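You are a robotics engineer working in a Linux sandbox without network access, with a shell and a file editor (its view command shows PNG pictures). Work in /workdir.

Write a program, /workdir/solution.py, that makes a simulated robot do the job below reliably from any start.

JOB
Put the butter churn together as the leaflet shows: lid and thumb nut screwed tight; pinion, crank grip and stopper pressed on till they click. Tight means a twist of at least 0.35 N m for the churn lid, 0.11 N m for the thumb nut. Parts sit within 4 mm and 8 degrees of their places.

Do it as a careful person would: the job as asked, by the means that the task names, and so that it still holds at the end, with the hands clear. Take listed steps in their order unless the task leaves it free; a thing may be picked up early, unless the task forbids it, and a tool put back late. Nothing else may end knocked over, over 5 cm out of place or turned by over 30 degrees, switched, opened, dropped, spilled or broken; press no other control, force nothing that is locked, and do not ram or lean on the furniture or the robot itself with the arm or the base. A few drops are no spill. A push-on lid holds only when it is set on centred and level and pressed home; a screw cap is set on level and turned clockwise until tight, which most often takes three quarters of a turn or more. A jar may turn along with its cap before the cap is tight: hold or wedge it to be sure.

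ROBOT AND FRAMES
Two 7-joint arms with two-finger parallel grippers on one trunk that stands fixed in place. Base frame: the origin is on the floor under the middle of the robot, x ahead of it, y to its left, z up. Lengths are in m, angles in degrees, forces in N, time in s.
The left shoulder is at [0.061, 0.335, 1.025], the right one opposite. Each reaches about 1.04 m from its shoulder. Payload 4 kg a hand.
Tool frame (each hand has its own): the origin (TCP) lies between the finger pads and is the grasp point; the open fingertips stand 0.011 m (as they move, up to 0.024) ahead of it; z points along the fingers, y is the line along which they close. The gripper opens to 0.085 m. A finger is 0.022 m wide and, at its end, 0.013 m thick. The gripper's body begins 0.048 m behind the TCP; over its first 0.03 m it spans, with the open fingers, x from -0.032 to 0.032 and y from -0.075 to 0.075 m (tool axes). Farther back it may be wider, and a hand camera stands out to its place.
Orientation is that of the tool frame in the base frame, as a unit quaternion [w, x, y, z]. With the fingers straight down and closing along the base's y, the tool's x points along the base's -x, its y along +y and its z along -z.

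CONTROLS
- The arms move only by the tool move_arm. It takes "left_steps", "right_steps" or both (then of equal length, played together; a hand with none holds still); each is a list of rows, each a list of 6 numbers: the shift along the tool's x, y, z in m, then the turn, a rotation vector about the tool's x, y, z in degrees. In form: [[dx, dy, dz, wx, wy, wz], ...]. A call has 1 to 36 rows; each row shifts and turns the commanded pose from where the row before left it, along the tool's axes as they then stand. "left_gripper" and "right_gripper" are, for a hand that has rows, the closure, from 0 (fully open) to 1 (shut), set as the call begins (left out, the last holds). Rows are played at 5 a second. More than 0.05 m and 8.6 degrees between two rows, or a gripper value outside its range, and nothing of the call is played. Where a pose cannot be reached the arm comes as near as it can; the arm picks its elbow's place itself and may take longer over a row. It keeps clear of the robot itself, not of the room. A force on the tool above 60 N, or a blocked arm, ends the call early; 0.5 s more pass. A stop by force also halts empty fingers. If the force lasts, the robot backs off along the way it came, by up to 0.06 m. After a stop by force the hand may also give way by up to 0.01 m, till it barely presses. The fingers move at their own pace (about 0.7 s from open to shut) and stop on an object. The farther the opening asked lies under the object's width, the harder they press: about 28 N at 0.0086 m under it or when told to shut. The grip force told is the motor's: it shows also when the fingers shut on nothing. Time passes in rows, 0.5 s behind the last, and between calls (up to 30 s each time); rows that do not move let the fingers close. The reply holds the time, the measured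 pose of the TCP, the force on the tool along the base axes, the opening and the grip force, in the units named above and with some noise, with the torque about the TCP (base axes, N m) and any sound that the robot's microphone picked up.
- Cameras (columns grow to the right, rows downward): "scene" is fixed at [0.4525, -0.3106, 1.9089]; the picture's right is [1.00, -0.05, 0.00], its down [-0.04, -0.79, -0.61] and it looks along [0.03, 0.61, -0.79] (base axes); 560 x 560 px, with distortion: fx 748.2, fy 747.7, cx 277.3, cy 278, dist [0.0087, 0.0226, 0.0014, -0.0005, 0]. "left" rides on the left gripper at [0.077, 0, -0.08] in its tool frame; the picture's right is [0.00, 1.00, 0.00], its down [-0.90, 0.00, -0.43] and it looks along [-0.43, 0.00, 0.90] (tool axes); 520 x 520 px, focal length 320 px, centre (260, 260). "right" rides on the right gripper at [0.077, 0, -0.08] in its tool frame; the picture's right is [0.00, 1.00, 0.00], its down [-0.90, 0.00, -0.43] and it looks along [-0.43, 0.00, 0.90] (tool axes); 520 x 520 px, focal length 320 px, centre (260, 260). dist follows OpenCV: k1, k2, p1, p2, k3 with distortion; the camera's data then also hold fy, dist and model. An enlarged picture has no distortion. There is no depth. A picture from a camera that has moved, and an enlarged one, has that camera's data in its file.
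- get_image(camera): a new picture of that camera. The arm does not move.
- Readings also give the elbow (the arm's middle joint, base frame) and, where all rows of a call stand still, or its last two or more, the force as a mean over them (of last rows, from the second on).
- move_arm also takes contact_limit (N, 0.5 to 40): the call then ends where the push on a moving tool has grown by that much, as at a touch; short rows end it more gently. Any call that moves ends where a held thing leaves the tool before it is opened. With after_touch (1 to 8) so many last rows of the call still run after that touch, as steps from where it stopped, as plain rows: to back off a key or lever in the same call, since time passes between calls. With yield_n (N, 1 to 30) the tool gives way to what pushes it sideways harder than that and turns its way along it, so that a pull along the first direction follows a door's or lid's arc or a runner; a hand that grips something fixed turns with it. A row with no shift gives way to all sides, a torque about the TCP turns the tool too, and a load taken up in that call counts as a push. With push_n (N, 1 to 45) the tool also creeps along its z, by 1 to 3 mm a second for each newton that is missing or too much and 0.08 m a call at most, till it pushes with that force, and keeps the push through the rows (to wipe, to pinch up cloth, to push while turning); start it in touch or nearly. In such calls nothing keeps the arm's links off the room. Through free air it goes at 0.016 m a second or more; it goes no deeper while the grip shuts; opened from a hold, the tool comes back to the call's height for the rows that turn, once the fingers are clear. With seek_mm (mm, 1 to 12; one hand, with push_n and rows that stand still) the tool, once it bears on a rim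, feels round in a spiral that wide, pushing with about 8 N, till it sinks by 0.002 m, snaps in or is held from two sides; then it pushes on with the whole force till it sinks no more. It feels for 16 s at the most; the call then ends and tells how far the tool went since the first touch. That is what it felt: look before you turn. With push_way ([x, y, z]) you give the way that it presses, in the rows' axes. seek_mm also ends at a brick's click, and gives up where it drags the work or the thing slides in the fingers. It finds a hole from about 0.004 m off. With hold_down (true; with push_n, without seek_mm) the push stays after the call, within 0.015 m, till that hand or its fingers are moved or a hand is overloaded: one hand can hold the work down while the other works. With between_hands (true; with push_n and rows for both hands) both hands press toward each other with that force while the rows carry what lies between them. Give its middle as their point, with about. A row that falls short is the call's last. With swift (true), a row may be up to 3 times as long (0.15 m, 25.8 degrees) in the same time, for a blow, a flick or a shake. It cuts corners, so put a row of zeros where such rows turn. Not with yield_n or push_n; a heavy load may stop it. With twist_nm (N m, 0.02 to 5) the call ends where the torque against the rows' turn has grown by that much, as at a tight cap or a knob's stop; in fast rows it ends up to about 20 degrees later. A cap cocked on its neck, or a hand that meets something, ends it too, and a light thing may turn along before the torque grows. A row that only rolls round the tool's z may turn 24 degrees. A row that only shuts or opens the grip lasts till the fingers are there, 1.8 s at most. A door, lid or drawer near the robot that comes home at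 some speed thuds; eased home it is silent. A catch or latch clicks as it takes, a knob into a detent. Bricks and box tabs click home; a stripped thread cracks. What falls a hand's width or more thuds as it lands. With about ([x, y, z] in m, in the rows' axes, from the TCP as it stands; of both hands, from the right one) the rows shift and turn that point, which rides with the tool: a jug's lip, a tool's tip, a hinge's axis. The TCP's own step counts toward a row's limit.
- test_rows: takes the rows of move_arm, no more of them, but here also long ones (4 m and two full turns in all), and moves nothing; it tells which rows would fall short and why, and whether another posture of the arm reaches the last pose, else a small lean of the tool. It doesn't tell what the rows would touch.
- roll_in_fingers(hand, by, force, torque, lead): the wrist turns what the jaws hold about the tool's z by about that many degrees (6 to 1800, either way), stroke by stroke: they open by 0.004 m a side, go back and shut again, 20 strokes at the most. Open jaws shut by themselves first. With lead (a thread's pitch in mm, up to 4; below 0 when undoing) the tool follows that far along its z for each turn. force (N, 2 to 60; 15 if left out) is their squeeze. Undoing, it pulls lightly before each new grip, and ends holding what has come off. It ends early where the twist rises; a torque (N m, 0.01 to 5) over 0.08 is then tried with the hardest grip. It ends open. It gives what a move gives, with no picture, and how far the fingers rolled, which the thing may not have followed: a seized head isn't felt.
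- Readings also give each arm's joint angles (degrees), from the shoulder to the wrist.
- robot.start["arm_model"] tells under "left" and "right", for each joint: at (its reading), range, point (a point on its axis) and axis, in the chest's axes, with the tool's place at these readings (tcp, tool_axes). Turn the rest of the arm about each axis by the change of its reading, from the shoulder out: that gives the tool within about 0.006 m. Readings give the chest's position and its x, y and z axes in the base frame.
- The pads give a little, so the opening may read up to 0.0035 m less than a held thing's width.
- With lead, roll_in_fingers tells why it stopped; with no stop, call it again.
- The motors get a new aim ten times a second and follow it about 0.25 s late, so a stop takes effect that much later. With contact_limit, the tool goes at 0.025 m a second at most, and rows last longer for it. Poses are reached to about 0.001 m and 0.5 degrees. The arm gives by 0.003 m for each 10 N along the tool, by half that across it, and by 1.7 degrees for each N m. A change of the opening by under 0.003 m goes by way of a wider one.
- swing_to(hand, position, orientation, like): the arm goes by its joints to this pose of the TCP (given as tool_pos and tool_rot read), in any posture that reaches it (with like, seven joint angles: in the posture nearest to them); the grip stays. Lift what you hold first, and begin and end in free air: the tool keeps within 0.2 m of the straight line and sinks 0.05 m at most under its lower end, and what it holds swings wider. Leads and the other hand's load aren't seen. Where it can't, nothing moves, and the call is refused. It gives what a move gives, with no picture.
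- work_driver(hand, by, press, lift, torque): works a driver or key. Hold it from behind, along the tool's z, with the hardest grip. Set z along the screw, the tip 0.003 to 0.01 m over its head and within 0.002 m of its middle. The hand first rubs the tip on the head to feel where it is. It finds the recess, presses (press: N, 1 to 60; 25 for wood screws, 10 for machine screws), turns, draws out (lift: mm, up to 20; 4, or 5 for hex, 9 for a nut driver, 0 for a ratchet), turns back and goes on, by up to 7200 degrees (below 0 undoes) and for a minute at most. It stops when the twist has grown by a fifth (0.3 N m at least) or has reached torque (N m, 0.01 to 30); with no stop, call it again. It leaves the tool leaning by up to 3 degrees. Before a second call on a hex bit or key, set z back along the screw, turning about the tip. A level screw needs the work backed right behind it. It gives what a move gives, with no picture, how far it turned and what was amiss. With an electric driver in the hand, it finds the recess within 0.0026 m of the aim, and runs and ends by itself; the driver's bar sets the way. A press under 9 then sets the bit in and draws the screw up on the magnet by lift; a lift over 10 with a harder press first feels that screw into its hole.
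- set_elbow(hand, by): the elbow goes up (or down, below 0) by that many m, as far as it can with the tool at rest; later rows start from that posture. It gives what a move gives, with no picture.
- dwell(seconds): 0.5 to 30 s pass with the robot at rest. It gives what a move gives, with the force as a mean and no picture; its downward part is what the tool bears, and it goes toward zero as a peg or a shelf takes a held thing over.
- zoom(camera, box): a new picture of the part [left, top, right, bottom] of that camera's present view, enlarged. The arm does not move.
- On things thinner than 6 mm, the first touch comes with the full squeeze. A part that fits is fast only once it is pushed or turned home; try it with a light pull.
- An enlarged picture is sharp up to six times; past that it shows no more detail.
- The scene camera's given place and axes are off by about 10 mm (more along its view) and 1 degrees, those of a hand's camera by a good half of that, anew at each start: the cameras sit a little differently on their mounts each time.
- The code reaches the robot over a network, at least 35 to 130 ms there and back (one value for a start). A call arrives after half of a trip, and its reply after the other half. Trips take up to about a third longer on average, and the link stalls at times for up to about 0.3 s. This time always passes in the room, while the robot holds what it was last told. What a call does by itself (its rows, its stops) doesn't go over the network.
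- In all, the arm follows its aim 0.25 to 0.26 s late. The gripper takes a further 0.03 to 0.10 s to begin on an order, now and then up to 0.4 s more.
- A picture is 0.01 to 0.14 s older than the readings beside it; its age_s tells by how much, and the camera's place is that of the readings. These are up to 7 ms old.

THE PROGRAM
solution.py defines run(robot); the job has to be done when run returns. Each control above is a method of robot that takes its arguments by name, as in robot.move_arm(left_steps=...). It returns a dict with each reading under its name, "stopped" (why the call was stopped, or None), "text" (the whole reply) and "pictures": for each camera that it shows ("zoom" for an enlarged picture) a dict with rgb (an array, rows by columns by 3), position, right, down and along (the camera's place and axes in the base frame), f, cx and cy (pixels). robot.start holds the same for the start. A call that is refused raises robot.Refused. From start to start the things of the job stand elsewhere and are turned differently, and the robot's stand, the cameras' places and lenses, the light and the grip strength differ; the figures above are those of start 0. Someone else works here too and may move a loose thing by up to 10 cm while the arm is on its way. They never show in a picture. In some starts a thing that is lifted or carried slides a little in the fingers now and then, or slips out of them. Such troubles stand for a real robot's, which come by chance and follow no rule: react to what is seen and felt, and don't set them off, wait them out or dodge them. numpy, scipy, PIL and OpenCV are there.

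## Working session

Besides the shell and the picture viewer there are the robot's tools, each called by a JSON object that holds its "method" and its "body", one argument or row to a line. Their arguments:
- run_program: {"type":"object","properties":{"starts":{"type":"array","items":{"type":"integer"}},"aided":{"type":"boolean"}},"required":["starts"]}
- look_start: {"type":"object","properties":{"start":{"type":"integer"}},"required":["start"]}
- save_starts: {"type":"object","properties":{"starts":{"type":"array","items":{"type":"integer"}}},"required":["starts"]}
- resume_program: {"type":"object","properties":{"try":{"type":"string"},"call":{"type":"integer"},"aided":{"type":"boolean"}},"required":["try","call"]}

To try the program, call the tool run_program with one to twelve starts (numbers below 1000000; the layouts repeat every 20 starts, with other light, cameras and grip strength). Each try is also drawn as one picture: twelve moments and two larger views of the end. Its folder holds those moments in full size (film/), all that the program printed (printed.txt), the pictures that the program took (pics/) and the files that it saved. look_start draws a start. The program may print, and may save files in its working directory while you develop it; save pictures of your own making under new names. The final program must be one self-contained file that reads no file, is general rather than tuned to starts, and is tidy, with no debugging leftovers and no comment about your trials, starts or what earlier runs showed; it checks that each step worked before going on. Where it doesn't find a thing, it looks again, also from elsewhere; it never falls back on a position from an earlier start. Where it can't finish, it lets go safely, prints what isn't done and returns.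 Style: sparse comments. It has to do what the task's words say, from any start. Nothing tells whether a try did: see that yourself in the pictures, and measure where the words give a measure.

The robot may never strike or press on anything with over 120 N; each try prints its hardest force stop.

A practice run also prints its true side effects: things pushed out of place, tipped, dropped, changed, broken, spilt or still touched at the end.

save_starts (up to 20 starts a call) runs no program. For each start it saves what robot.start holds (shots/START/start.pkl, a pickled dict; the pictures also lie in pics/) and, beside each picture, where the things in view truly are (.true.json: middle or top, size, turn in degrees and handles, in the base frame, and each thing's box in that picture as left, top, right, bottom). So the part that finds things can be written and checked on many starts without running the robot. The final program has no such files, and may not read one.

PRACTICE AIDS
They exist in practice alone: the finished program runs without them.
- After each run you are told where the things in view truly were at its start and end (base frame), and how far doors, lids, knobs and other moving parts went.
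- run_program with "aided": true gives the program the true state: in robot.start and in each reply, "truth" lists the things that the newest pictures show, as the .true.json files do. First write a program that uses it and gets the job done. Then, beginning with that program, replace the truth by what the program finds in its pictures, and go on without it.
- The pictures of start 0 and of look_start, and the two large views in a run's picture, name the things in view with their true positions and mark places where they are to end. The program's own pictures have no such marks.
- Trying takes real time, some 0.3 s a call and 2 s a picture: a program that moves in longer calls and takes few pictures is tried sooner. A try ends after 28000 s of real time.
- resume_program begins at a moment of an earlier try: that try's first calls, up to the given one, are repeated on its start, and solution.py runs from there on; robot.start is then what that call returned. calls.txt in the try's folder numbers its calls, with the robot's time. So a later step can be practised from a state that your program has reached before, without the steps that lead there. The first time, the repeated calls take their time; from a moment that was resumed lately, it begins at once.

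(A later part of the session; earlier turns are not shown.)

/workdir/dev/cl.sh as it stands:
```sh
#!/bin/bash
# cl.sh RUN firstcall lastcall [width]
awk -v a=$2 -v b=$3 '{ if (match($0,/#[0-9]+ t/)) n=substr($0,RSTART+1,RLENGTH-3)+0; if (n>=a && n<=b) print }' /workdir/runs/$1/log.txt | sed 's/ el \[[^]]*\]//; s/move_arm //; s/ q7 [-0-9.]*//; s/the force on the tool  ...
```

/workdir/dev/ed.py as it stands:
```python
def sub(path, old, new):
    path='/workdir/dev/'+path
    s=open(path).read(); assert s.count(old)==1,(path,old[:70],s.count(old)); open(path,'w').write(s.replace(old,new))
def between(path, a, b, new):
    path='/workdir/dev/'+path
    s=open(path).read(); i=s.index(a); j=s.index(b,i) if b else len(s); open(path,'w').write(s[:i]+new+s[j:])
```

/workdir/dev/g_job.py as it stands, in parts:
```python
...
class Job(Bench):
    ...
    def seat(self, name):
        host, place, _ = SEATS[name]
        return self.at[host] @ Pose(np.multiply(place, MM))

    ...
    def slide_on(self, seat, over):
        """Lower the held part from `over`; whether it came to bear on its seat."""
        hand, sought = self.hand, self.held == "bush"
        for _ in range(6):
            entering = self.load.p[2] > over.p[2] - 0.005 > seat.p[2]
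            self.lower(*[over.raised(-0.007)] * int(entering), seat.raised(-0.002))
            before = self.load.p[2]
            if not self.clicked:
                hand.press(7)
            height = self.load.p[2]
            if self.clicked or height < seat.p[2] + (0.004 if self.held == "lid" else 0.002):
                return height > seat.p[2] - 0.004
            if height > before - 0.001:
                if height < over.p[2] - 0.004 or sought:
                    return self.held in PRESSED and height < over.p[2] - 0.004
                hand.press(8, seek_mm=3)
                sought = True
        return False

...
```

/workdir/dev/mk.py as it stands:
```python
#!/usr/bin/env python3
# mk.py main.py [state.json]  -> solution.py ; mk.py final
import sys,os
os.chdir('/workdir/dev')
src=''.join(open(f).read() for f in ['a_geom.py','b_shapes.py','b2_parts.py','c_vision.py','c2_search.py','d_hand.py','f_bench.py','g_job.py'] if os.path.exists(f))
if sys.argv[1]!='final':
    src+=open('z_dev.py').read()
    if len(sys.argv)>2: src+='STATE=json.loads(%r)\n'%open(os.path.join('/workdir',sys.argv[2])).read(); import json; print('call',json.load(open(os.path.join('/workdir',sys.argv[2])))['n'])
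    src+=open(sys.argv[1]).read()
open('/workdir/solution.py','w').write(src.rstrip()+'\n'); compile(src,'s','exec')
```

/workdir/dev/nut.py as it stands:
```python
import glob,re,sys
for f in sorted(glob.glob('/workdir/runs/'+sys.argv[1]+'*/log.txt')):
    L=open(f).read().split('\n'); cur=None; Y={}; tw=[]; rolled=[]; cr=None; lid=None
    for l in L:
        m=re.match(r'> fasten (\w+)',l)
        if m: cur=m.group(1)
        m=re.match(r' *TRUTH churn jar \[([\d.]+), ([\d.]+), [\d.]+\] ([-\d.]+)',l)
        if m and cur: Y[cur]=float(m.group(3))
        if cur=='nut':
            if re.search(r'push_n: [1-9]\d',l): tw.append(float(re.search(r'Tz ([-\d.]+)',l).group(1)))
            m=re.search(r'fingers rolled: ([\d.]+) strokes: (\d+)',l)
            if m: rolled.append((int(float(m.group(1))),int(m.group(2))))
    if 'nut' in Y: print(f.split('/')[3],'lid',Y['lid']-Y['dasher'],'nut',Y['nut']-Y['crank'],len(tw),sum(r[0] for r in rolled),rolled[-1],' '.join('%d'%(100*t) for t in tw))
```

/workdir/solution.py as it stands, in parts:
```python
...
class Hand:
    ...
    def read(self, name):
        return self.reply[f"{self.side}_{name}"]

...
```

{"method": "run_program", "body": {
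  "starts": [123,126,106,77,57,83,69],
  "aided": true
}}

```text
start 123: the program ran to its end; ended at 640 s after 311 calls; force stops 0; side effects: none; picture: runs/043_start123/film.png
truly, at the start (base frame, m): churn jar middle [0.5, 0.498, 0.802], turned -43.0 degrees; churn dasher middle [0.504, 0.675, 0.829], turned 28.0 degrees; shaft bush middle [0.323, 0.487, 0.75], turned 31.0 degrees; drive gear middle [0.276, 0.625, 0.752], turned 40.0 degrees; churn crank middle [0.583, 0.3, 0.756], turned -61.0 degrees; churn lid middle [0.716, 0.381, 0.782], turned -35.0 degrees; pinion gear middle [0.402, 0.657, 0.75], turned 23.0 degrees; thumb nut middle [0.517, 0.287, 0.751], turned 30.0 degrees; crank grip middle [0.617, 0.214, 0.762], turned 52.0 degrees; stopper middle [0.472, 0.752, 0.754], turned 75.0 degrees; dasher block middle [0.504, 0.675, 0.754], turned 28.0 degrees
truly, at the end (base frame, m): churn jar middle [0.504, 0.498, 0.802], turned -52.0 degrees; churn dasher middle [0.521, 0.477, 0.828], turned -33.0 degrees; shaft bush middle [0.521, 0.477, 0.883], turned -12.0 degrees; drive gear middle [0.543, 0.449, 0.906], turned 1.0 degrees; churn crank middle [0.561, 0.424, 0.934], turned -54.0 degrees; churn lid middle [0.521, 0.477, 0.896], turned -51.0 degrees; pinion gear middle [0.521, 0.477, 0.904], turned -26.0 degrees; thumb nut middle [0.543, 0.448, 0.942], turned -76.0 degrees; crank grip middle [0.579, 0.399, 0.951], turned 69.0 degrees; stopper middle [0.5, 0.503, 0.885], turned 14.0 degrees
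The churn is put together.
dasher@68:T it does not go on; dasher@78:T it does not go on

start 126: the program ran to its end; ended at 581 s after 279 calls; force stops 0; side effects: none; picture: runs/043_start126/film.png
truly, at the start (base frame, m): churn jar middle [0.5, 0.509, 0.802], turned -45.0 degrees; churn dasher middle [0.527, 0.688, 0.829], turned 25.0 degrees; shaft bush middle [0.421, 0.4, 0.75], turned 36.0 degrees; drive gear middle [0.394, 0.639, 0.752], turned 78.0 degrees; churn crank middle [0.58, 0.294, 0.756], turned -39.0 degrees; churn lid middle [0.708, 0.418, 0.782], turned -22.0 degrees; pinion gear middle [0.326, 0.54, 0.75], turned 72.0 degrees; thumb nut middle [0.527, 0.251, 0.751], turned 47.0 degrees; crank grip middle [0.785, 0.32, 0.762], turned 28.0 degrees; stopper middle [0.337, 0.677, 0.754], turned 66.0 degrees; dasher block middle [0.527, 0.688, 0.754], turned 25.0 degrees; churn leaflet middle [0.744, 0.755, 0.873], turned -38.0 degrees
truly, at the end (base frame, m): churn jar middle [0.502, 0.506, 0.802], turned -44.0 degrees; churn dasher middle [0.521, 0.487, 0.828], turned 4.0 degrees; shaft bush middle [0.521, 0.487, 0.883], turned 22.0 degrees; drive gear middle [0.548, 0.462, 0.906], turned 56.0 degrees; churn crank middle [0.57, 0.442, 0.934], turned -43.0 degrees; churn lid middle [0.521, 0.487, 0.896], turned -44.0 degrees; pinion gear middle [0.521, 0.487, 0.904], turned 38.0 degrees; thumb nut middle [0.547, 0.462, 0.942], turned -55.0 degrees; crank grip middle [0.592, 0.421, 0.951], turned 35.0 degrees; stopper middle [0.497, 0.511, 0.885], turned 13.0 degrees
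The churn is put together.

start 106: the program ran to its end; ended at 608 s after 298 calls; force stops 0; side effects: none; picture: runs/043_start106/film.png
truly, at the start (base frame, m): churn jar middle [0.5, 0.509, 0.802], turned -45.0 degrees; churn dasher middle [0.527, 0.688, 0.829], turned 25.0 degrees; shaft bush middle [0.421, 0.4, 0.75], turned 36.0 degrees; drive gear middle [0.394, 0.639, 0.752], turned 78.0 degrees; churn crank middle [0.58, 0.294, 0.756], turned -39.0 degrees; churn lid middle [0.708, 0.418, 0.782], turned -22.0 degrees; pinion gear middle [0.326, 0.54, 0.75], turned 72.0 degrees; thumb nut middle [0.527, 0.251, 0.751], turned 47.0 degrees; crank grip middle [0.785, 0.32, 0.762], turned 28.0 degrees; stopper middle [0.337, 0.677, 0.754], turned 66.0 degrees; dasher block middle [0.527, 0.688, 0.754], turned 25.0 degrees
truly, at the end (base frame, m): churn jar middle [0.499, 0.505, 0.802], turned -46.0 degrees; churn dasher middle [0.518, 0.486, 0.828], turned 3.0 degrees; shaft bush middle [0.518, 0.486, 0.883], turned 92.0 degrees; drive gear middle [0.543, 0.461, 0.906], turned 51.0 degrees; churn crank middle [0.565, 0.439, 0.934], turned -47.0 degrees; churn lid middle [0.518, 0.486, 0.896], turned -44.0 degrees; pinion gear middle [0.518, 0.486, 0.904], turned 18.0 degrees; thumb nut middle [0.544, 0.461, 0.942], turned -50.0 degrees; crank grip middle [0.585, 0.416, 0.951], turned 46.0 degrees; stopper middle [0.494, 0.51, 0.885], turned 12.0 degrees
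The churn is put together.

start 77: the program ran to its end; ended at 630 s after 283 calls; force stops 0; side effects: none; picture: runs/043_start77/film.png
truly, at the start (base frame, m): churn jar middle [0.579, 0.514, 0.802], turned -51.0 degrees; churn dasher middle [0.457, 0.612, 0.829], turned 77.0 degrees; shaft bush middle [0.388, 0.464, 0.75], turned 43.0 degrees; drive gear middle [0.292, 0.626, 0.752], turned 31.0 degrees; churn crank middle [0.444, 0.4, 0.756], turned -39.0 degrees; churn lid middle [0.682, 0.381, 0.782], turned -36.0 degrees; pinion gear middle [0.36, 0.656, 0.75], turned 61.0 degrees; thumb nut middle [0.659, 0.268, 0.751], turned 62.0 degrees; crank grip middle [0.701, 0.159, 0.762], turned 50.0 degrees; stopper middle [0.396, 0.722, 0.754], turned 50.0 degrees; dasher block middle [0.457, 0.612, 0.754], turned 77.0 degrees
truly, at the end (base frame, m): churn jar middle [0.578, 0.512, 0.802], turned -56.0 degrees; churn dasher middle [0.593, 0.489, 0.828], turned 53.0 degrees; shaft bush middle [0.593, 0.489, 0.883], turned 46.0 degrees; drive gear middle [0.613, 0.46, 0.906], turned -22.0 degrees; churn crank middle [0.629, 0.434, 0.934], turned -59.0 degrees; churn lid middle [0.593, 0.49, 0.896], turned -56.0 degrees; pinion gear middle [0.593, 0.489, 0.904], turned 15.0 degrees; thumb nut middle [0.613, 0.46, 0.942], turned -40.0 degrees; crank grip middle [0.644, 0.407, 0.951], turned 81.0 degrees; stopper middle [0.574, 0.518, 0.885], turned -17.0 degrees; dasher block middle [0.457, 0.612, 0.754], turned 77.0 degrees
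The churn is put together.
bush@118:T the fingers missed it; bush@121:T it is not where it was

start 57: the program ran to its end; ended at 647 s after 310 calls; force stops 0; side effects: none; picture: runs/043_start57/film.png
truly, at the start (base frame, m): churn jar middle [0.579, 0.514, 0.802], turned -51.0 degrees; churn dasher middle [0.457, 0.612, 0.829], turned 77.0 degrees; shaft bush middle [0.388, 0.464, 0.75], turned 43.0 degrees; drive gear middle [0.292, 0.626, 0.752], turned 31.0 degrees; churn crank middle [0.444, 0.4, 0.756], turned -39.0 degrees; churn lid middle [0.682, 0.381, 0.782], turned -36.0 degrees; pinion gear middle [0.36, 0.656, 0.75], turned 61.0 degrees; thumb nut middle [0.659, 0.268, 0.751], turned 62.0 degrees; crank grip middle [0.701, 0.159, 0.762], turned 50.0 degrees; stopper middle [0.396, 0.722, 0.754], turned 50.0 degrees; dasher block middle [0.457, 0.612, 0.754], turned 77.0 degrees; churn leaflet middle [0.817, 0.666, 0.873], turned -38.0 degrees
truly, at the end (base frame, m): churn jar middle [0.585, 0.516, 0.802], turned -57.0 degrees; churn dasher middle [0.6, 0.494, 0.828], turned 52.0 degrees; shaft bush middle [0.6, 0.493, 0.883], turned 18.0 degrees; drive gear middle [0.62, 0.464, 0.906], turned -19.0 degrees; churn crank middle [0.637, 0.438, 0.934], turned -56.0 degrees; churn lid middle [0.6, 0.493, 0.896], turned -56.0 degrees; pinion gear middle [0.6, 0.494, 0.904], turned 6.0 degrees; thumb nut middle [0.62, 0.463, 0.942], turned -55.0 degrees; crank grip middle [0.654, 0.413, 0.951], turned 72.0 degrees; stopper middle [0.581, 0.522, 0.885], turned -16.0 degrees; dasher block middle [0.457, 0.612, 0.754], turned 77.0 degrees
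The churn is put together.

start 83: the program ran to its end; ended at 616 s after 308 calls; force stops 0; side effects: none; picture: runs/043_start83/film.png
truly, at the start (base frame, m): churn jar middle [0.5, 0.498, 0.802], turned -43.0 degrees; churn dasher middle [0.504, 0.675, 0.829], turned 28.0 degrees; shaft bush middle [0.323, 0.487, 0.75], turned 31.0 degrees; drive gear middle [0.276, 0.625, 0.752], turned 40.0 degrees; churn crank middle [0.583, 0.3, 0.756], turned -61.0 degrees; churn lid middle [0.716, 0.381, 0.782], turned -35.0 degrees; pinion gear middle [0.402, 0.657, 0.75], turned 23.0 degrees; thumb nut middle [0.517, 0.287, 0.751], turned 30.0 degrees; crank grip middle [0.617, 0.214, 0.762], turned 52.0 degrees; stopper middle [0.472, 0.752, 0.754], turned 75.0 degrees; dasher block middle [0.504, 0.675, 0.754], turned 28.0 degrees
truly, at the end (base frame, m): churn jar middle [0.506, 0.497, 0.802], turned -43.0 degrees; churn dasher middle [0.525, 0.479, 0.828], turned 6.0 degrees; shaft bush middle [0.525, 0.479, 0.883], turned 28.0 degrees; drive gear middle [0.553, 0.457, 0.906], turned 6.0 degrees; churn crank middle [0.578, 0.438, 0.934], turned -37.0 degrees; churn lid middle [0.525, 0.479, 0.896], turned -38.0 degrees; pinion gear middle [0.525, 0.479, 0.904], turned 7.0 degrees; thumb nut middle [0.554, 0.457, 0.942], turned -71.0 degrees; crank grip middle [0.602, 0.42, 0.951], turned 72.0 degrees; stopper middle [0.499, 0.5, 0.885], turned 27.0 degrees
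The churn is put together.
bush@118:T it does not go on; gear@159:T the fingers missed it; gear@162:T it is not where it was

start 69: the program ran to its end; ended at 657 s after 318 calls; force stops 0; side effects: none; picture: runs/043_start69/film.png
truly, at the start (base frame, m): churn jar middle [0.566, 0.522, 0.802], turned -57.0 degrees; churn dasher middle [0.426, 0.667, 0.829], turned 71.0 degrees; shaft bush middle [0.413, 0.554, 0.75], turned 51.0 degrees; drive gear middle [0.271, 0.625, 0.752], turned 43.0 degrees; churn crank middle [0.475, 0.358, 0.756], turned -34.0 degrees; churn lid middle [0.694, 0.343, 0.782], turned -5.0 degrees; pinion gear middle [0.416, 0.497, 0.75], turned 29.0 degrees; thumb nut middle [0.587, 0.222, 0.751], turned 35.0 degrees; crank grip middle [0.823, 0.304, 0.762], turned 22.0 degrees; stopper middle [0.39, 0.785, 0.754], turned 9.0 degrees; dasher block middle [0.426, 0.667, 0.754], turned 71.0 degrees
truly, at the end (base frame, m): churn jar middle [0.578, 0.523, 0.802], turned -66.0 degrees; churn dasher middle [0.589, 0.499, 0.828], turned 44.0 degrees; shaft bush middle [0.589, 0.499, 0.883], turned 27.0 degrees; drive gear middle [0.604, 0.466, 0.906], turned -15.0 degrees; churn crank middle [0.616, 0.438, 0.934], turned -66.0 degrees; churn lid middle [0.589, 0.499, 0.896], turned -66.0 degrees; pinion gear middle [0.589, 0.499, 0.904], turned 0.0 degrees; thumb nut middle [0.604, 0.466, 0.942], turned -68.0 degrees; crank grip middle [0.629, 0.41, 0.951], turned 23.0 degrees; stopper middle [0.575, 0.53, 0.885], turned -66.0 degrees; dasher block middle [0.426, 0.669, 0.754], turned 71.0 degrees
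The churn is put together.
```

```bash
cd /workdir; python3 dev/nut.py 043; for s in 123 126 106 77 57 83 69; do awk '/^> fasten lid/{p=1} /^> pick bush/{p=0} p&&/push_n: (18|25|35)/' runs/043_start$s/log.txt | sed 's/.*push_n: \([0-9]*\).*yaw \([-0-9.]*\).*Tz \([-0-9.]*\).*/\1:\2:\3/' | tr '\n' ' '; echo; done; dev/cl.sh 043_start123 52 90 | cut -c1-190
```

```text
043_start106 lid 1.0 nut -1.0 12 1898 (118, 3) 8 10 13 13 14 15 13 13 10 17 14 19
043_start123 lid -3.0 nut -3.0 8 1900 (120, 3) 12 13 12 13 13 17 17 16
043_start126 lid 3.0 nut -2.0 7 1899 (119, 3) 8 17 9 10 19 17 18
043_start57 lid -1.0 nut -6.0 14 1894 (144, 3) 8 6 10 13 7 14 14 16 16 16 14 16 17 17
043_start69 lid -4.0 nut -6.0 10 1902 (872, 7) 9 12 11 9 10 13 11 20 17 15
043_start77 lid -2.0 nut -3.0 8 1902 (872, 7) 12 12 13 14 12 18 19 17
043_start83 lid -2.0 nut -1.0 6 1899 (119, 3) 6 12 18 16 14 22
18:102.8:0.09 18:147.5:-0.02 25:143.6:0.22 25:139.1:0.34 25:134.7:0.43 25:130.2:0.34 25:125.0:0.13 25:121.4:0.58 
18:103.9:0.06 18:136.1:-0.02 25:132.1:0.39 25:128.2:0.47 25:123.3:0.54 
18:103.4:0.06 18:140.0:-0.12 25:136.0:0.21 25:131.8:0.29 25:127.7:0.46 25:123.1:0.55 
18:101.8:0.05 18:101.3:0.08 18:128.4:-0.13 25:124.6:0.33 25:120.3:0.45 25:116.1:0.49 25:111.8:0.59 
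18:101.4:0.11 18:101.9:0.11 18:132.7:0.11 25:128.8:0.31 25:124.5:0.39 25:120.3:0.47 25:115.7:0.6 
18:102.5:0.08 18:152.2:-0.08 25:148.6:0.3 25:144.4:0.41 25:139.8:0.52 
18:102.6:0.08 18:102.9:0.04 18:122.4:-0.09 25:118.7:0.33 25:114.4:0.44 25:110.1:0.5 25:105.7:0.6 
 #52 t74.3 {11, cl: 6} (503.5,672.8,903.4 yaw -0.1 tilt 0.3) F [0.0, -0.3, 0.2] Tz 0.02 w 0.0299
 #53 t75.5 {1, gripper: 1.0} (503.5,673.0,903.4 yaw -0.0 tilt 0.4) F [-0.5, 0.4, 1.1] Tz 0.05 w 0.0081
 #54 t77.0 {5} (504.1,672.9,933.9 yaw -0.1 tilt 0.4) F [-0.1, -0.2, -0.9] Tz 0.01 w 0.0081
 #55 t78.0 {2} (504.0,672.8,933.5 yaw -0.1 tilt 0.3) F [-0.3, 0.1, -1.0] Tz 0.0 w 0.0081
 grip dasher s=0.50 skew 4.0 (4.2,1.9,-176.3 yaw 24.9 tilt 4.0) True
> set_on dasher
 #57 t83.0 {16} (569.0,464.6,1069.4 yaw -18.7 tilt 4.0) F [-0.1, 0.2, -0.8] Tz -0.01 w 0.0081
 #58 t83.9 {2} (569.0,464.6,1069.4 yaw -18.7 tilt 4.0) F [0.0, 0.1, -1.1] Tz -0.02 w 0.0081
 locate jar Fit(518.6,479.4,739.8 yaw -43.9 tilt 0.0) s=0.63
 grip dasher s=0.54 skew 3.8 (3.9,2.5,-176.8 yaw 23.9 tilt 3.8) True
 #61 t85.8 {5} (526.7,477.5,1058.9 yaw -17.8 tilt 4.0) F [-0.9, 0.6, -1.5] Tz -0.03 w 0.0081
 #62 t86.8 {2} (526.8,477.6,1059.0 yaw -17.8 tilt 4.0) F [-1.0, 0.3, -0.6] Tz 0.0 w 0.0081
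 grip dasher s=0.56 skew 3.4 (3.7,2.5,-177.1 yaw 24.1 tilt 3.4) True
 #64 t92.2 {24, cl: 6} (525.1,478.4,953.0 yaw -17.9 tilt 3.4) F [-0.3, -0.5, -0.9] Tz 0.01 w 0.0081
 > slide_on (518.6,479.4,746.3 yaw 6.1 tilt 0.0) (518.6,479.4,770.3 yaw 6.1 tilt 0.0)
  #65 t94.6 {9, cl: 6} (525.8,478.6,926.7 yaw -17.9 tilt 3.4) F [-0.1, -0.8, 0.4] Tz 0.01 w 0.0081 stopped in row 9 : TOUCH
  #66 t96.2 {5, push_n: 7.0} (526.5,478.7,926.5 yaw -17.9 tilt 3.1) F [0.1, -0.7, 5.1] Tz 0.03 w 0.0081
 < slide_on False 
 #67 t98.3 {8} (526.9,478.8,969.3 yaw -17.9 tilt 3.4) F [0.2, -0.4, -1.1] Tz 0.02 w 0.0081
 #68 t99.3 {2} (526.8,478.8,969.1 yaw -17.9 tilt 3.4) F [0.8, 0.7, -0.4] Tz -0.02 w 0.0081
! set_on Trouble('it does not go on')
> set_on dasher
 #69 t101.9 {10} (566.7,486.3,1067.3 yaw 1.7 tilt 3.2) F [-0.2, 0.4, -1.3] Tz 0.01 w 0.0081
 locate jar Fit(518.5,479.4,739.8 yaw -43.8 tilt 0.0) s=0.59
 grip dasher s=0.51 skew 3.3 (5.1,2.5,-177.4 yaw 22.9 tilt 3.3) True
 #72 t103.8 {5} (521.8,480.9,1062.9 yaw 3.2 tilt 3.4) F [-0.8, 0.3, -1.6] Tz -0.04 w 0.0081
 grip dasher s=0.57 skew 2.8 (5.2,2.4,-177.9 yaw 23.0 tilt 2.8) True
 #74 t109.3 {24, cl: 6} (522.5,480.0,954.3 yaw 3.2 tilt 2.8) F [-0.5, 0.6, -0.9] Tz 0.03 w 0.0081
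 > slide_on (518.5,479.4,746.3 yaw 26.2 tilt 0.0) (518.5,479.4,770.3 yaw 26.2 tilt 0.0)
  #75 t111.6 {9, cl: 6} (522.5,479.9,926.7 yaw 3.2 tilt 2.8) F [-0.9, -0.3, 0.9] Tz 0.05 w 0.0081 stopped in row 9 : TOUCH
  #76 t113.2 {5, push_n: 7.0} (523.5,480.4,926.7 yaw 3.2 tilt 2.7) F [0.8, 0.0, 5.4] Tz -0.01 w 0.0081
 < slide_on False 
 #77 t115.3 {8} (524.5,478.9,970.8 yaw 3.2 tilt 2.8) F [-0.5, -0.8, -0.9] Tz 0.01 w 0.0081
 #78 t116.3 {2} (524.4,478.8,970.6 yaw 3.2 tilt 2.8) F [-0.3, -0.4, -1.2] Tz -0.01 w 0.0081
! set_on Trouble('it does not go on')
> set_on dasher
 #79 t120.3 {17} (554.1,448.8,1066.3 yaw -46.4 tilt 2.6) F [0.2, 0.6, -0.9] Tz 0.01 w 0.0081
 #80 t121.2 {2} (554.1,448.9,1066.0 yaw -46.9 tilt 2.6) F [0.2, -0.4, 0.1] Tz -0.01 w 0.0081
 locate jar Fit(518.8,479.1,739.8 yaw -43.4 tilt 0.0) s=0.59
 grip dasher s=0.56 skew 2.9 (6.7,2.1,-178.1 yaw 21.7 tilt 2.9) True
 #83 t123.2 {5} (519.9,476.7,1062.4 yaw -45.3 tilt 2.9) F [-0.1, 0.6, -0.7] Tz -0.02 w 0.0081
 grip dasher s=0.57 skew 2.8 (6.6,2.1,-178.6 yaw 21.9 tilt 2.8) True
 #85 t128.6 {24, cl: 6} (521.0,479.8,955.6 yaw -45.2 tilt 2.9) F [0.6, 0.6, -1.5] Tz 0.01 w 0.0081
 > slide_on (518.8,479.1,746.3 yaw -23.4 tilt 0.0) (518.8,479.1,770.3 yaw -23.4 tilt 0.0)
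  #86 t131.0 {9, cl: 6} (520.7,479.6,926.9 yaw -45.2 tilt 2.9) F [-0.8, 1.2, 1.0] Tz -0.02 w 0.0081 stopped in row 9 : TOUCH
  #87 t132.5 {5, push_n: 7.0} (521.2,479.9,926.9 yaw -45.3 tilt 2.7) F [-0.3, 0.1, 5.0] Tz 0.03 w 0.0081
 < slide_on True 
> fasten dasher
 #88 t134.1 {5, push_n: 1.0} (520.7,479.9,926.9 yaw -45.2 tilt 2.8) F [-0.5, 0.9, 0.8] Tz 0.01 w 0.0081
 #89 t135.3 {1, gripper: 0.646} (520.7,479.9,926.9 yaw -45.2 tilt 2.8) F [-0.3, 0.7, -0.5] Tz 0.03 w 0.0303
 #90 t137.0 {6} (523.7,477.7,986.5 yaw -45.2 tilt 2.8) F [-0.1, 0.5, -0.9] Tz -0.02 w 0.0303
 locate dasher Fit(518.8,478.6,746.2 yaw -25.1 tilt 0.3) s=0.64
 TRUTH churn jar [0.5, 0.498, 0.802] -43.0 tilt 0 [0.74, 0.865]
 TRUTH churn dasher [0.519, 0.48, 0.828] -25.0 tilt 0 [0.747, 0.909]
> pick lid
```

```bash
cd /workdir; dev/cl.sh 043_start83 104 132 | cut -c1-170; dev/cl.sh 039_start98 1 400 | grep -B22 -A14 "does not go on" | head -50 | cut -c1-170
```

```text
 #104 t181.8 {11, cl: 6} (322.9,488.2,776.4 yaw -10.0 tilt 0.4) F [0.7, 0.9, 0.0] Tz 0.0 w 0.0492
 #105 t182.9 {1, gripper: 1.0} (322.9,488.2,776.5 yaw -10.0 tilt 0.3) F [-0.2, -0.1, 0.7] Tz -0.02 w 0.0259
 #106 t184.5 {5} (322.5,487.9,807.2 yaw -9.9 tilt 0.2) F [0.4, 0.9, 0.1] Tz -0.01 w 0.0259
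 grip bush s=0.81 skew 0.9 (1.2,0.3,-36.5 yaw 10.0 tilt 0.9) True
> set_on bush
 #108 t189.2 {20} (563.8,446.3,999.5 yaw -39.6 tilt 1.1) F [0.6, -0.1, 0.2] Tz 0.0 w 0.0259
 locate lid Fit(522.6,482.0,853.3 yaw -40.0 tilt 0.0) s=0.58
 grip bush s=0.89 skew 0.9 (1.4,0.2,-36.6 yaw 10.0 tilt 0.9) True
 #111 t191.4 {6} (521.8,481.7,980.4 yaw -39.6 tilt 1.1) F [-0.9, -0.3, 0.5] Tz 0.0 w 0.0259
 grip bush s=0.88 skew 0.8 (1.3,0.2,-36.6 yaw 10.0 tilt 0.8) True
 > shaft_tip
  locate tip Fit(522.9,481.5,746.8 yaw -38.0 tilt 0.0) s=0.88
 < shaft_tip [0.5229 0.4815 0.9088] 
 #114 t193.8 {8, cl: 6} (521.7,482.1,952.0 yaw -40.2 tilt 1.1) F [0.2, -0.1, -0.9] Tz 0.0 w 0.0259
 > slide_on (522.6,482.0,874.0 yaw -30.0 tilt 0.0) (522.9,481.5,909.0 yaw -30.0 tilt 0.0)
  #115 t196.2 {12, cl: 6} (522.1,483.1,920.8 yaw -40.2 tilt 1.1) F [-0.1, -0.6, 0.3] Tz 0.02 w 0.0259 stopped in row 9 : TOUCH
  #116 t197.8 {5, push_n: 7.0} (522.1,482.6,920.3 yaw -40.2 tilt 1.1) F [-1.9, -1.2, 5.9] Tz 0.05 w 0.0259
 < slide_on False 
 #117 t200.1 {9} (521.6,482.7,966.6 yaw -40.2 tilt 0.8) F [0.3, -0.9, -0.2] Tz 0.0 w 0.0259
 #118 t201.1 {2} (521.6,482.7,966.3 yaw -40.2 tilt 0.8) F [-0.1, 0.1, 0.1] Tz 0.01 w 0.0259
! set_on Trouble('it does not go on')
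> set_on bush
 #119 t203.4 {8} (575.4,472.7,1000.1 yaw -9.9 tilt 0.7) F [0.4, -0.2, 0.1] Tz 0.02 w 0.0259
 locate lid Fit(521.8,482.3,853.3 yaw -40.2 tilt 0.0) s=0.60
 grip bush s=0.85 skew 1.0 (1.4,0.2,-36.6 yaw 10.0 tilt 1.0) True
 #122 t205.4 {5} (519.1,481.9,980.9 yaw -9.9 tilt 0.7) F [-0.4, 1.2, 0.6] Tz 0.0 w 0.0259
 grip bush s=0.86 skew 0.9 (1.2,0.2,-36.5 yaw 10.0 tilt 0.9) True
 > shaft_tip
  locate tip Fit(523.2,482.1,746.8 yaw -8.4 tilt 0.0) s=0.89
 < shaft_tip [0.5232 0.4821 0.9088] 
 #125 t207.9 {8, cl: 6} (522.3,481.9,950.8 yaw -10.0 tilt 0.7) F [-0.2, 0.0, -0.9] Tz -0.02 w 0.0259
 > slide_on (521.8,482.3,874.0 yaw -0.2 tilt 0.0) (523.2,482.1,909.0 yaw -0.2 tilt 0.0)
  #126 t210.3 {12, cl: 6} (522.2,481.8,920.0 yaw -10.0 tilt 0.8) F [-0.7, 0.7, 1.2] Tz 0.0 w 0.0259 stopped in row 9 : TOUCH
  #127 t211.8 {5, push_n: 7.0} (521.7,480.9,914.2 yaw -10.0 tilt 1.0) F [-1.9, -1.5, 0.9] Tz 0.03 w 0.0259
  #128 t213.2 {4, cl: 6} (521.6,481.3,909.8 yaw -10.0 tilt 0.9) F [-2.4, -3.0, 3.6] Tz 0.02 w 0.0259
  #129 t214.8 {5, push_n: 7.0} (521.7,481.2,909.7 yaw -10.0 tilt 0.7) F [-4.6, -2.6, 6.6] Tz 0.02 w 0.0259
 < slide_on True 
> fasten bush
 #130 t216.3 {5, push_n: 1.0} (521.7,481.2,909.8 yaw -10.0 tilt 0.9) F [-2.3, -1.0, 0.1] Tz 0.03 w 0.0259
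 #131 t217.3 {1, gripper: 0.554} (522.1,481.9,909.7 yaw -10.4 tilt 0.8) F [-0.6, -0.1, 0.1] Tz 0.01 w 0.0378
 #132 t219.1 {6} (523.0,481.5,969.5 yaw -10.8 tilt 0.7) F [-0.3, -0.4, -0.5] Tz 0.0 w 0.0378
 locate bush Fit(522.6,482.5,874.7 yaw 0.2 tilt 0.0) s=0.89
 TRUTH churn jar [0.503, 0.499, 0.802] -45.0 tilt 0 [0.74, 0.865]
 TRUTH shaft bush [0.522, 0.481, 0.883] 30.0 tilt 0 [0.873, 0.893]
> pick pinion
 #122 t208.6 {11, cl: 6} (404.6,444.1,776.5 yaw -20.0 tilt 0.3) F [-0.7, 0.6, -0.2] Tz -0.01 w 0.049
 #123 t209.8 {1, gripper: 1.0} (404.9,443.8,776.8 yaw -20.1 tilt 0.3) F [1.0, 0.0, -0.1] Tz 0.01 w 0.026
 #124 t211.4 {5} (405.6,443.7,808.1 yaw -20.1 tilt 0.3) F [-0.2, 0.2, -0.2] Tz 0.0 w 0.026
 grip bush s=0.82 skew 1.4 (2.1,0.0,-36.5 yaw 20.3 tilt 1.4) True
> set_on bush
 #126 t215.4 {17} (612.6,450.2,1000.5 yaw -35.2 tilt 1.4) F [-0.1, -0.7, 0.1] Tz -0.04 w 0.026
 #127 t216.4 {2} (612.6,450.2,1000.4 yaw -35.2 tilt 1.4) F [-0.4, 0.0, 0.1] Tz -0.01 w 0.026
 locate lid Fit(568.7,484.1,853.4 yaw -35.0 tilt 0.0) s=0.58
 grip bush s=0.86 skew 1.6 (2.3,0.0,-36.7 yaw 20.3 tilt 1.6) True
 #130 t218.6 {6} (568.9,486.0,978.9 yaw -35.2 tilt 1.4) F [-0.3, -0.3, 0.4] Tz -0.01 w 0.026
 #131 t219.5 {2} (568.8,486.0,978.8 yaw -35.2 tilt 1.4) F [0.1, -0.2, 0.2] Tz -0.01 w 0.026
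 grip bush s=0.88 skew 1.5 (2.3,0.1,-36.7 yaw 20.3 tilt 1.5) True
 > shaft_tip
  locate tip Fit(568.8,483.8,746.9 yaw -38.0 tilt 0.0) s=0.91
 < shaft_tip [0.5688 0.4838 0.9089] 
 #134 t221.9 {8, cl: 6} (568.9,485.9,953.7 yaw -35.2 tilt 1.4) F [0.1, -0.1, 0.0] Tz -0.01 w 0.026
 > slide_on (568.7,484.1,874.1 yaw -15.0 tilt 0.0) (568.8,483.8,909.1 yaw -15.0 tilt 0.0)
  #135 t224.5 {12, cl: 6} (568.9,485.4,920.1 yaw -35.2 tilt 1.3) F [-0.3, -0.6, 0.0] Tz 0.0 w 0.026 stopped in row 10 : TOUCH
  #136 t226.1 {5, push_n: 7.0} (568.7,485.5,919.4 yaw -35.2 tilt 1.5) F [-2.9, -1.2, 6.5] Tz -0.01 w 0.026
 < slide_on False 
 #137 t228.4 {9} (568.9,485.4,966.3 yaw -35.2 tilt 1.6) F [-0.7, -0.3, 0.3] Tz 0.01 w 0.026
 #138 t229.4 {2} (568.9,485.3,966.0 yaw -35.2 tilt 1.8) F [1.3, 0.4, -0.8] Tz 0.02 w 0.026
! set_on Trouble('it does not go on')
> set_on bush
 #139 t231.6 {8} (625.1,477.9,999.4 yaw -5.4 tilt 2.0) F [0.9, 1.0, 0.1] Tz 0.0 w 0.026
 locate lid Fit(567.7,484.6,853.5 yaw -35.1 tilt 0.0) s=0.62
 grip bush s=0.87 skew 1.7 (2.4,0.1,-36.7 yaw 20.3 tilt 1.7) True
 #142 t233.7 {5} (567.2,484.6,981.8 yaw -5.4 tilt 1.9) F [0.7, 0.1, 0.4] Tz -0.02 w 0.026
 grip bush s=0.87 skew 1.6 (2.3,0.1,-36.6 yaw 20.3 tilt 1.6) True
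 > shaft_tip
  locate tip Fit(568.7,484.1,747.0 yaw -6.8 tilt 0.0) s=0.91
 < shaft_tip [0.5687 0.4841 0.909 ] 
 #145 t236.0 {8, cl: 6} (568.5,484.4,952.3 yaw -5.4 tilt 2.0) F [-1.0, -0.3, 0.0] Tz 0.02 w 0.026
 > slide_on (567.7,484.6,874.2 yaw 14.9 tilt 0.0) (568.7,484.1,909.2 yaw 14.9 tilt 0.0)
  #146 t239.0 {12, cl: 6} (566.1,485.1,910.2 yaw -5.4 tilt 1.4) F [-0.7, -0.7, 1.8] Tz -0.01 w 0.026
  #147 t240.6 {5, push_n: 7.0} (566.2,485.1,910.1 yaw -5.4 tilt 1.3) F [-0.7, -0.8, 5.4] Tz -0.01 w 0.026
 < slide_on True 
--
 #289 t598.1 {10, cl: 6} (409.9,688.5,776.5 yaw 9.9 tilt 0.3) F [0.8, 0.3, -0.9] Tz 0.01 w 0.0432
 #290 t599.3 {1, gripper: 1.0} (410.0,688.4,777.0 yaw 9.9 tilt 0.4) F [0.4, -0.5, 1.3] Tz 0.02 w 0.0208
 #291 t600.9 {5} (409.3,690.2,806.9 yaw 9.9 tilt 0.4) F [0.6, -0.1, -0.6] Tz -0.02 w 0.0208
 grip stopper s=0.78 skew 1.3 (0.7,0.3,-37.0 yaw -9.8 tilt 1.3) True
> set_on stopper
 #293 t606.9 {25} (610.0,447.5,1036.3 yaw -43.4 tilt 1.3) F [-0.4, -0.3, 0.3] Tz -0.01 w 0.0208
 locate lid Fit(571.1,482.8,853.5 yaw -43.6 tilt 0.0) s=0.71
 grip stopper s=0.77 skew 1.2 (0.8,0.2,-37.1 yaw -9.8 tilt 1.2) True
 #296 t609.6 {8} (546.5,504.1,953.9 yaw -43.8 tilt 1.5) F [-0.5, -0.6, 0.8] Tz 0.02 w 0.0208
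 grip stopper s=0.79 skew 0.8 (0.5,0.2,-36.9 yaw -9.8 tilt 0.8) True
 #298 t611.8 {8, cl: 6} (547.1,504.8,926.0 yaw -43.8 tilt 0.8) F [0.2, 0.4, 0.0] Tz 0.0 w 0.0208
 > slide_on (547.2,505.6,872.2 yaw -53.6 tilt 0.0) (547.2,505.6,882.2 yaw -53.6 tilt 0.0)
```

```bash
cd /workdir; python3 - <<'EOF'
exec(open('/workdir/dev/ed.py').read())
sub('g_job.py','''        hand, sought = self.hand, self.held == "bush"
''','''        hand, sought = self.hand, self.held == "bush"
        slack = {"dasher": 0.007, "lid": 0.004}.get(self.held, 0.002)
''')
sub('g_job.py','''            if self.clicked or height < seat.p[2] + (0.004 if self.held == "lid" else 0.002):
                return height > seat.p[2] - 0.004
''','''            if self.clicked or height < seat.p[2] + slack:
                return height > seat.p[2] - max(slack, 0.004)
''')
EOF
rm -rf runs/04*/pics; cat dev/a_geom.py dev/b_shapes.py; dev/mk.py final; wc solution.py; awk 'length>120{print FILENAME": "FNR": "length}' solution.py; python3 - <<'EOF'
import ast,re
s=open('/workdir/solution.py').read(); t=ast.parse(s)
names=set()
for n in ast.walk(t):
    if isinstance(n,(ast.FunctionDef,ast.ClassDef)): names.add(n.name)
    if isinstance(n,ast.Name) and isinstance(n.ctx,ast.Store): names.add(n.id)
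    if isinstance(n,ast.Attribute) and isinstance(n.ctx,ast.Store): names.add(n.attr)
    if isinstance(n,ast.arg): names.add(n.arg)
print([n for n in names if len(re.findall(r'\b'+n+r'\b',s))<2])
for f in ast.walk(t):
    if isinstance(f,ast.FunctionDef):
        st={n.id for n in ast.walk(f) if isinstance(n,ast.Name) and isinstance(n.ctx,ast.Store)}|{a.arg for a in f.args.args}
        ld={n.id for n in ast.walk(f) if isinstance(n,ast.Name) and isinstance(n.ctx,ast.Load)}
        u=st-ld-{'_','self'}
        if u: print(f.name,u)
EOF
```

```text
"""Puts the butter churn together with the left hand, in the leaflet's order."""
from functools import lru_cache

import cv2
import numpy as np
from scipy.optimize import least_squares
from scipy.spatial.transform import Rotation

MM = 0.001
UP = np.array([0.0, 0.0, 1.0])


# ---------------------------------------------------------------- geometry

def turn(axis, degrees):
    return Rotation.from_rotvec(np.asarray(axis, float) * degrees, degrees=True).as_matrix()


def spin(degrees):
    return turn(UP, degrees)


def wrap(angle, period=360.0):
    return (angle + period / 2) % period - period / 2


def unit(v):
    return v / np.linalg.norm(v, axis=-1, keepdims=True)


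def bearing(v):
    return float(np.degrees(np.arctan2(v[1], v[0])))


def angle_between(a, b):
    return float(np.degrees(np.arccos(np.clip(unit(a) @ unit(b), -1, 1))))


def hinge_between(a, b):
    """The axis about which direction `a` turns toward `b`."""
    across = np.cross(a, b)
    return unit(across) if np.linalg.norm(across) > 1e-6 else np.array([1.0, 0, 0])


class Pose:
    def __init__(self, p=(0, 0, 0), R=None):
        self.p = np.array(p, float)
        self.R = np.eye(3) if R is None else np.array(R, float)

    def __matmul__(self, other):
        return Pose(self.p + self.R @ other.p, self.R @ other.R)

    def __call__(self, points):
        return np.asarray(points) @ self.R.T + self.p

    def inv(self):
        return Pose(-self.R.T @ self.p, self.R.T)

    def shifted(self, d):
        return Pose(self.p + d, self.R)

    def raised(self, dz):
        return self.shifted(UP * dz)

    def at_height(self, z):
        return self.raised(z - self.p[2])

    def turned(self, R, pivot):
        return Pose(pivot + R @ (self.p - pivot), R @ self.R)

    @property
    def axis(self):
        return self.R[:, 2]

    @property
    def yaw(self):
        return bearing(self.R[:, 0])

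    @property
    def tilt(self):
        return angle_between(self.axis, UP)


def small_move(v):
    return Pose(v[:3], Rotation.from_rotvec(v[3:]).as_matrix())


# ------------------------------------------------------------------ shapes

def line_samples(a, b, gap):
    n = max(1, int(np.linalg.norm(b - a) / gap + 0.5))
    s = (np.arange(n)[:, None] + 0.5) / n
    return a + s * (b - a), np.tile(unit(b - a), (n, 1))


class Lathe:
    """A turned solid. Outline and bore are (radius, height) lists in mm, from the bottom up."""

    def __init__(self, outline, bore=(), at=(0, 0, 0), R=None, clear=False, smooth=False):
        self.outline = np.array(outline, float) * MM
        self.bore = np.array(bore, float).reshape(-1, 2) * MM
        self.pose = Pose(np.array(at) * MM, R)
        self.clear, self.smooth = clear, smooth

    def contains(self, P):
        r, z = np.hypot(P[..., 0], P[..., 1]), P[..., 2]
        hit = r < np.interp(z, self.outline[:, 1], self.outline[:, 0], 0, 0)
        if len(self.bore):
            hit &= r >= np.interp(z, self.bore[:, 1], self.bore[:, 0], 0, 0)
        return hit

    def rings(self, gap, profile):
        for r, z in profile:
            a = np.linspace(0, 2 * np.pi, max(10, int(2 * np.pi * r / gap)), endpoint=False)
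            c, s = np.cos(a), np.sin(a)
            yield np.column_stack([r * c, r * s, z + 0 * a]), np.column_stack([-s, c, 0 * a])

    def skin(self, gap):
        return np.vstack([p for p, _ in self.rings(gap, self.outline)])

    def rims(self, gap):
        return () if self.smooth else self.rings(gap, np.vstack([self.outline, self.bore]))

    def flanks(self, eye, gap):
        away = max(np.hypot(eye[0], eye[1]), 1e-6)
        for (r0, z0), (r1, z1) in zip(self.outline, self.outline[1:]):
            if z1 - z0 < 1e-4:
                continue
            cos = (r0 + (r1 - r0) / (z1 - z0) * (eye[2] - z0)) / away
            for side in (-1, 1) if abs(cos) < 1 else ():
                a = np.arctan2(eye[1], eye[0]) + side * np.arccos(cos)
                d = np.array([np.cos(a), np.sin(a), 0])
                yield line_samples(r0 * d + z0 * UP, r1 * d + z1 * UP, gap)


class Prism:
    """A star-shaped polygon in mm, drawn up between two heights."""

    def __init__(self, corners, z0, z1, at=(0, 0, 0), R=None, bore=0, upright_edges=True):
        self.corners = np.column_stack([np.array(corners, float) * MM, np.zeros(len(corners))])
        self.z, self.bore = (z0 * MM, z1 * MM), bore * MM
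        self.pose = Pose(np.array(at) * MM, R)
        self.clear, self.upright_edges = False, upright_edges
        rim = np.vstack([np.linspace(a, b, 30, endpoint=False) for a, b in self.sides()])
        angles = np.arctan2(rim[:, 1], rim[:, 0])
        self.radius = np.interp(np.linspace(-np.pi, np.pi, 1441), angles,
                                np.hypot(rim[:, 0], rim[:, 1]), period=2 * np.pi)

    def sides(self):
        return zip(self.corners, np.roll(self.corners, -1, axis=0))

    def contains(self, P):
        hit = (P[..., 2] > self.z[0]) & (P[..., 2] < self.z[1])
        x, y = P[hit][:, 0], P[hit][:, 1]
        r = np.hypot(x, y)
        hit[hit] = (r < self.radius[(np.arctan2(y, x) * 720 / np.pi + 720.5).astype(int)]) & (r >= self.bore)
        return hit

    def skin(self, gap):
        return np.vstack([self.corners + z * UP for z in self.z])

    def flanks(self, eye, gap):
        return ()

    def rims(self, gap):
        for a, b in self.sides():
            for z in self.z:
                yield line_samples(a + z * UP, b + z * UP, gap)
            if self.upright_edges:
                yield line_samples(a + self.z[0] * UP, a + self.z[1] * UP, 2 * gap)


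def box(length, width, z0, z1, at=(0, 0, 0), R=None):
    x, y = length / 2, width / 2
    return Prism([(x, y), (-x, y), (-x, -y), (x, -y)], z0, z1, at, R)


def glass_tube(radius, *path):
    """Straight pieces between (x, z) points."""
    return [Lathe([(radius, 0), (radius, np.hypot(x1 - x0, z1 - z0))], at=(x0, 0, z0), clear=True, smooth=True,
                  R=turn((0, 1, 0), bearing((z1 - z0, x1 - x0)))) for (x0, z0), (x1, z1) in zip(path, path[1:])]


def cog(count, root, tip, foot, crest, z0, z1, bore=0):
    """A toothed disc; foot and crest are a tooth's widths as shares of the pitch."""
    tooth = ((-foot, root), (-crest, tip), (crest, tip), (foot, root))
    polar = [(2 * np.pi * (k + share / 2) / count, r) for k in range(count) for share, r in tooth]
    return [Prism([(r * np.cos(a), r * np.sin(a)) for a, r in polar], z0, z1, bore=bore, upright_edges=False),
            Lathe([(tip - 0.1, z0), (tip - 0.1, z1)], clear=True, smooth=True)]


class Shape:
    """Solids that make up one thing; it looks the same after a turn by `period` degrees (0: round)."""

    def __init__(self, solids, period=0, middle=None):
        self.solids, self.period = solids, period
        self.skins = [s.pose(s.skin(3 * MM)) for s in solids]
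        self.skin = np.vstack(self.skins)
        self.middle = (self.skin.min(0) + self.skin.max(0)) / 2 if middle is None else np.multiply(middle, MM)
        self.reach = np.linalg.norm(self.skin - self.middle, axis=1).max()
        self.height = self.skin[:, 2].max()

    def contains(self, P):
        hit = np.zeros(P.shape[:-1], bool)
        near = np.einsum("...i,...i", P - self.middle, P - self.middle) < self.reach ** 2
        Q = P[near]
        hit[near] = np.any([s.contains(s.pose.inv()(Q)) for s in self.solids if not s.clear], axis=0)
        return hit

    def hides(self, P, eye, start=0.7 * MM):
        length = min(np.linalg.norm(P - self.middle, axis=1).max() + self.reach, 0.25)
        steps = start + length * np.linspace(0, 1, 60) ** 1.7
        return self.contains(P[:, None] + unit(eye - P)[:, None] * steps[:, None]).any(axis=1)

    @lru_cache(maxsize=64)
    def rims(self, gap):
        found = [(s.pose(p), t @ s.pose.R.T) for s in self.solids for p, t in s.rims(gap)]
        return tuple(np.vstack(part) for part in zip(*found))

    @lru_cache(maxsize=8)
    def edges_from(self, eye, gap):
        found = [(s.pose(p), t @ s.pose.R.T) for s in self.solids for p, t in s.flanks(s.pose.inv()(eye), gap)]
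        P, T = (np.vstack(part) for part in zip(self.rims(gap), *found))
        shown = ~self.hides(P + unit(eye - P) * 0.3 * MM + 0.1 * MM * unit(P - self.middle), eye)
        return P[shown], T[shown]

    def edges(self, eye, gap):
        """Points and directions of the edges that show from `eye`, in the shape's own frame."""
        return self.edges_from(tuple(np.round(eye / 0.004) * 0.004), gap)


 1661  9455 78239 solution.py
solution.py: 249: 121
solution.py: 259: 122
solution.py: 544: 121
solution.py: 1008: 121
solution.py: 1150: 122
['__matmul__', '__call__']
slide {'U'}
skin {'gap'}
flanks {'gap', 'eye'}
```

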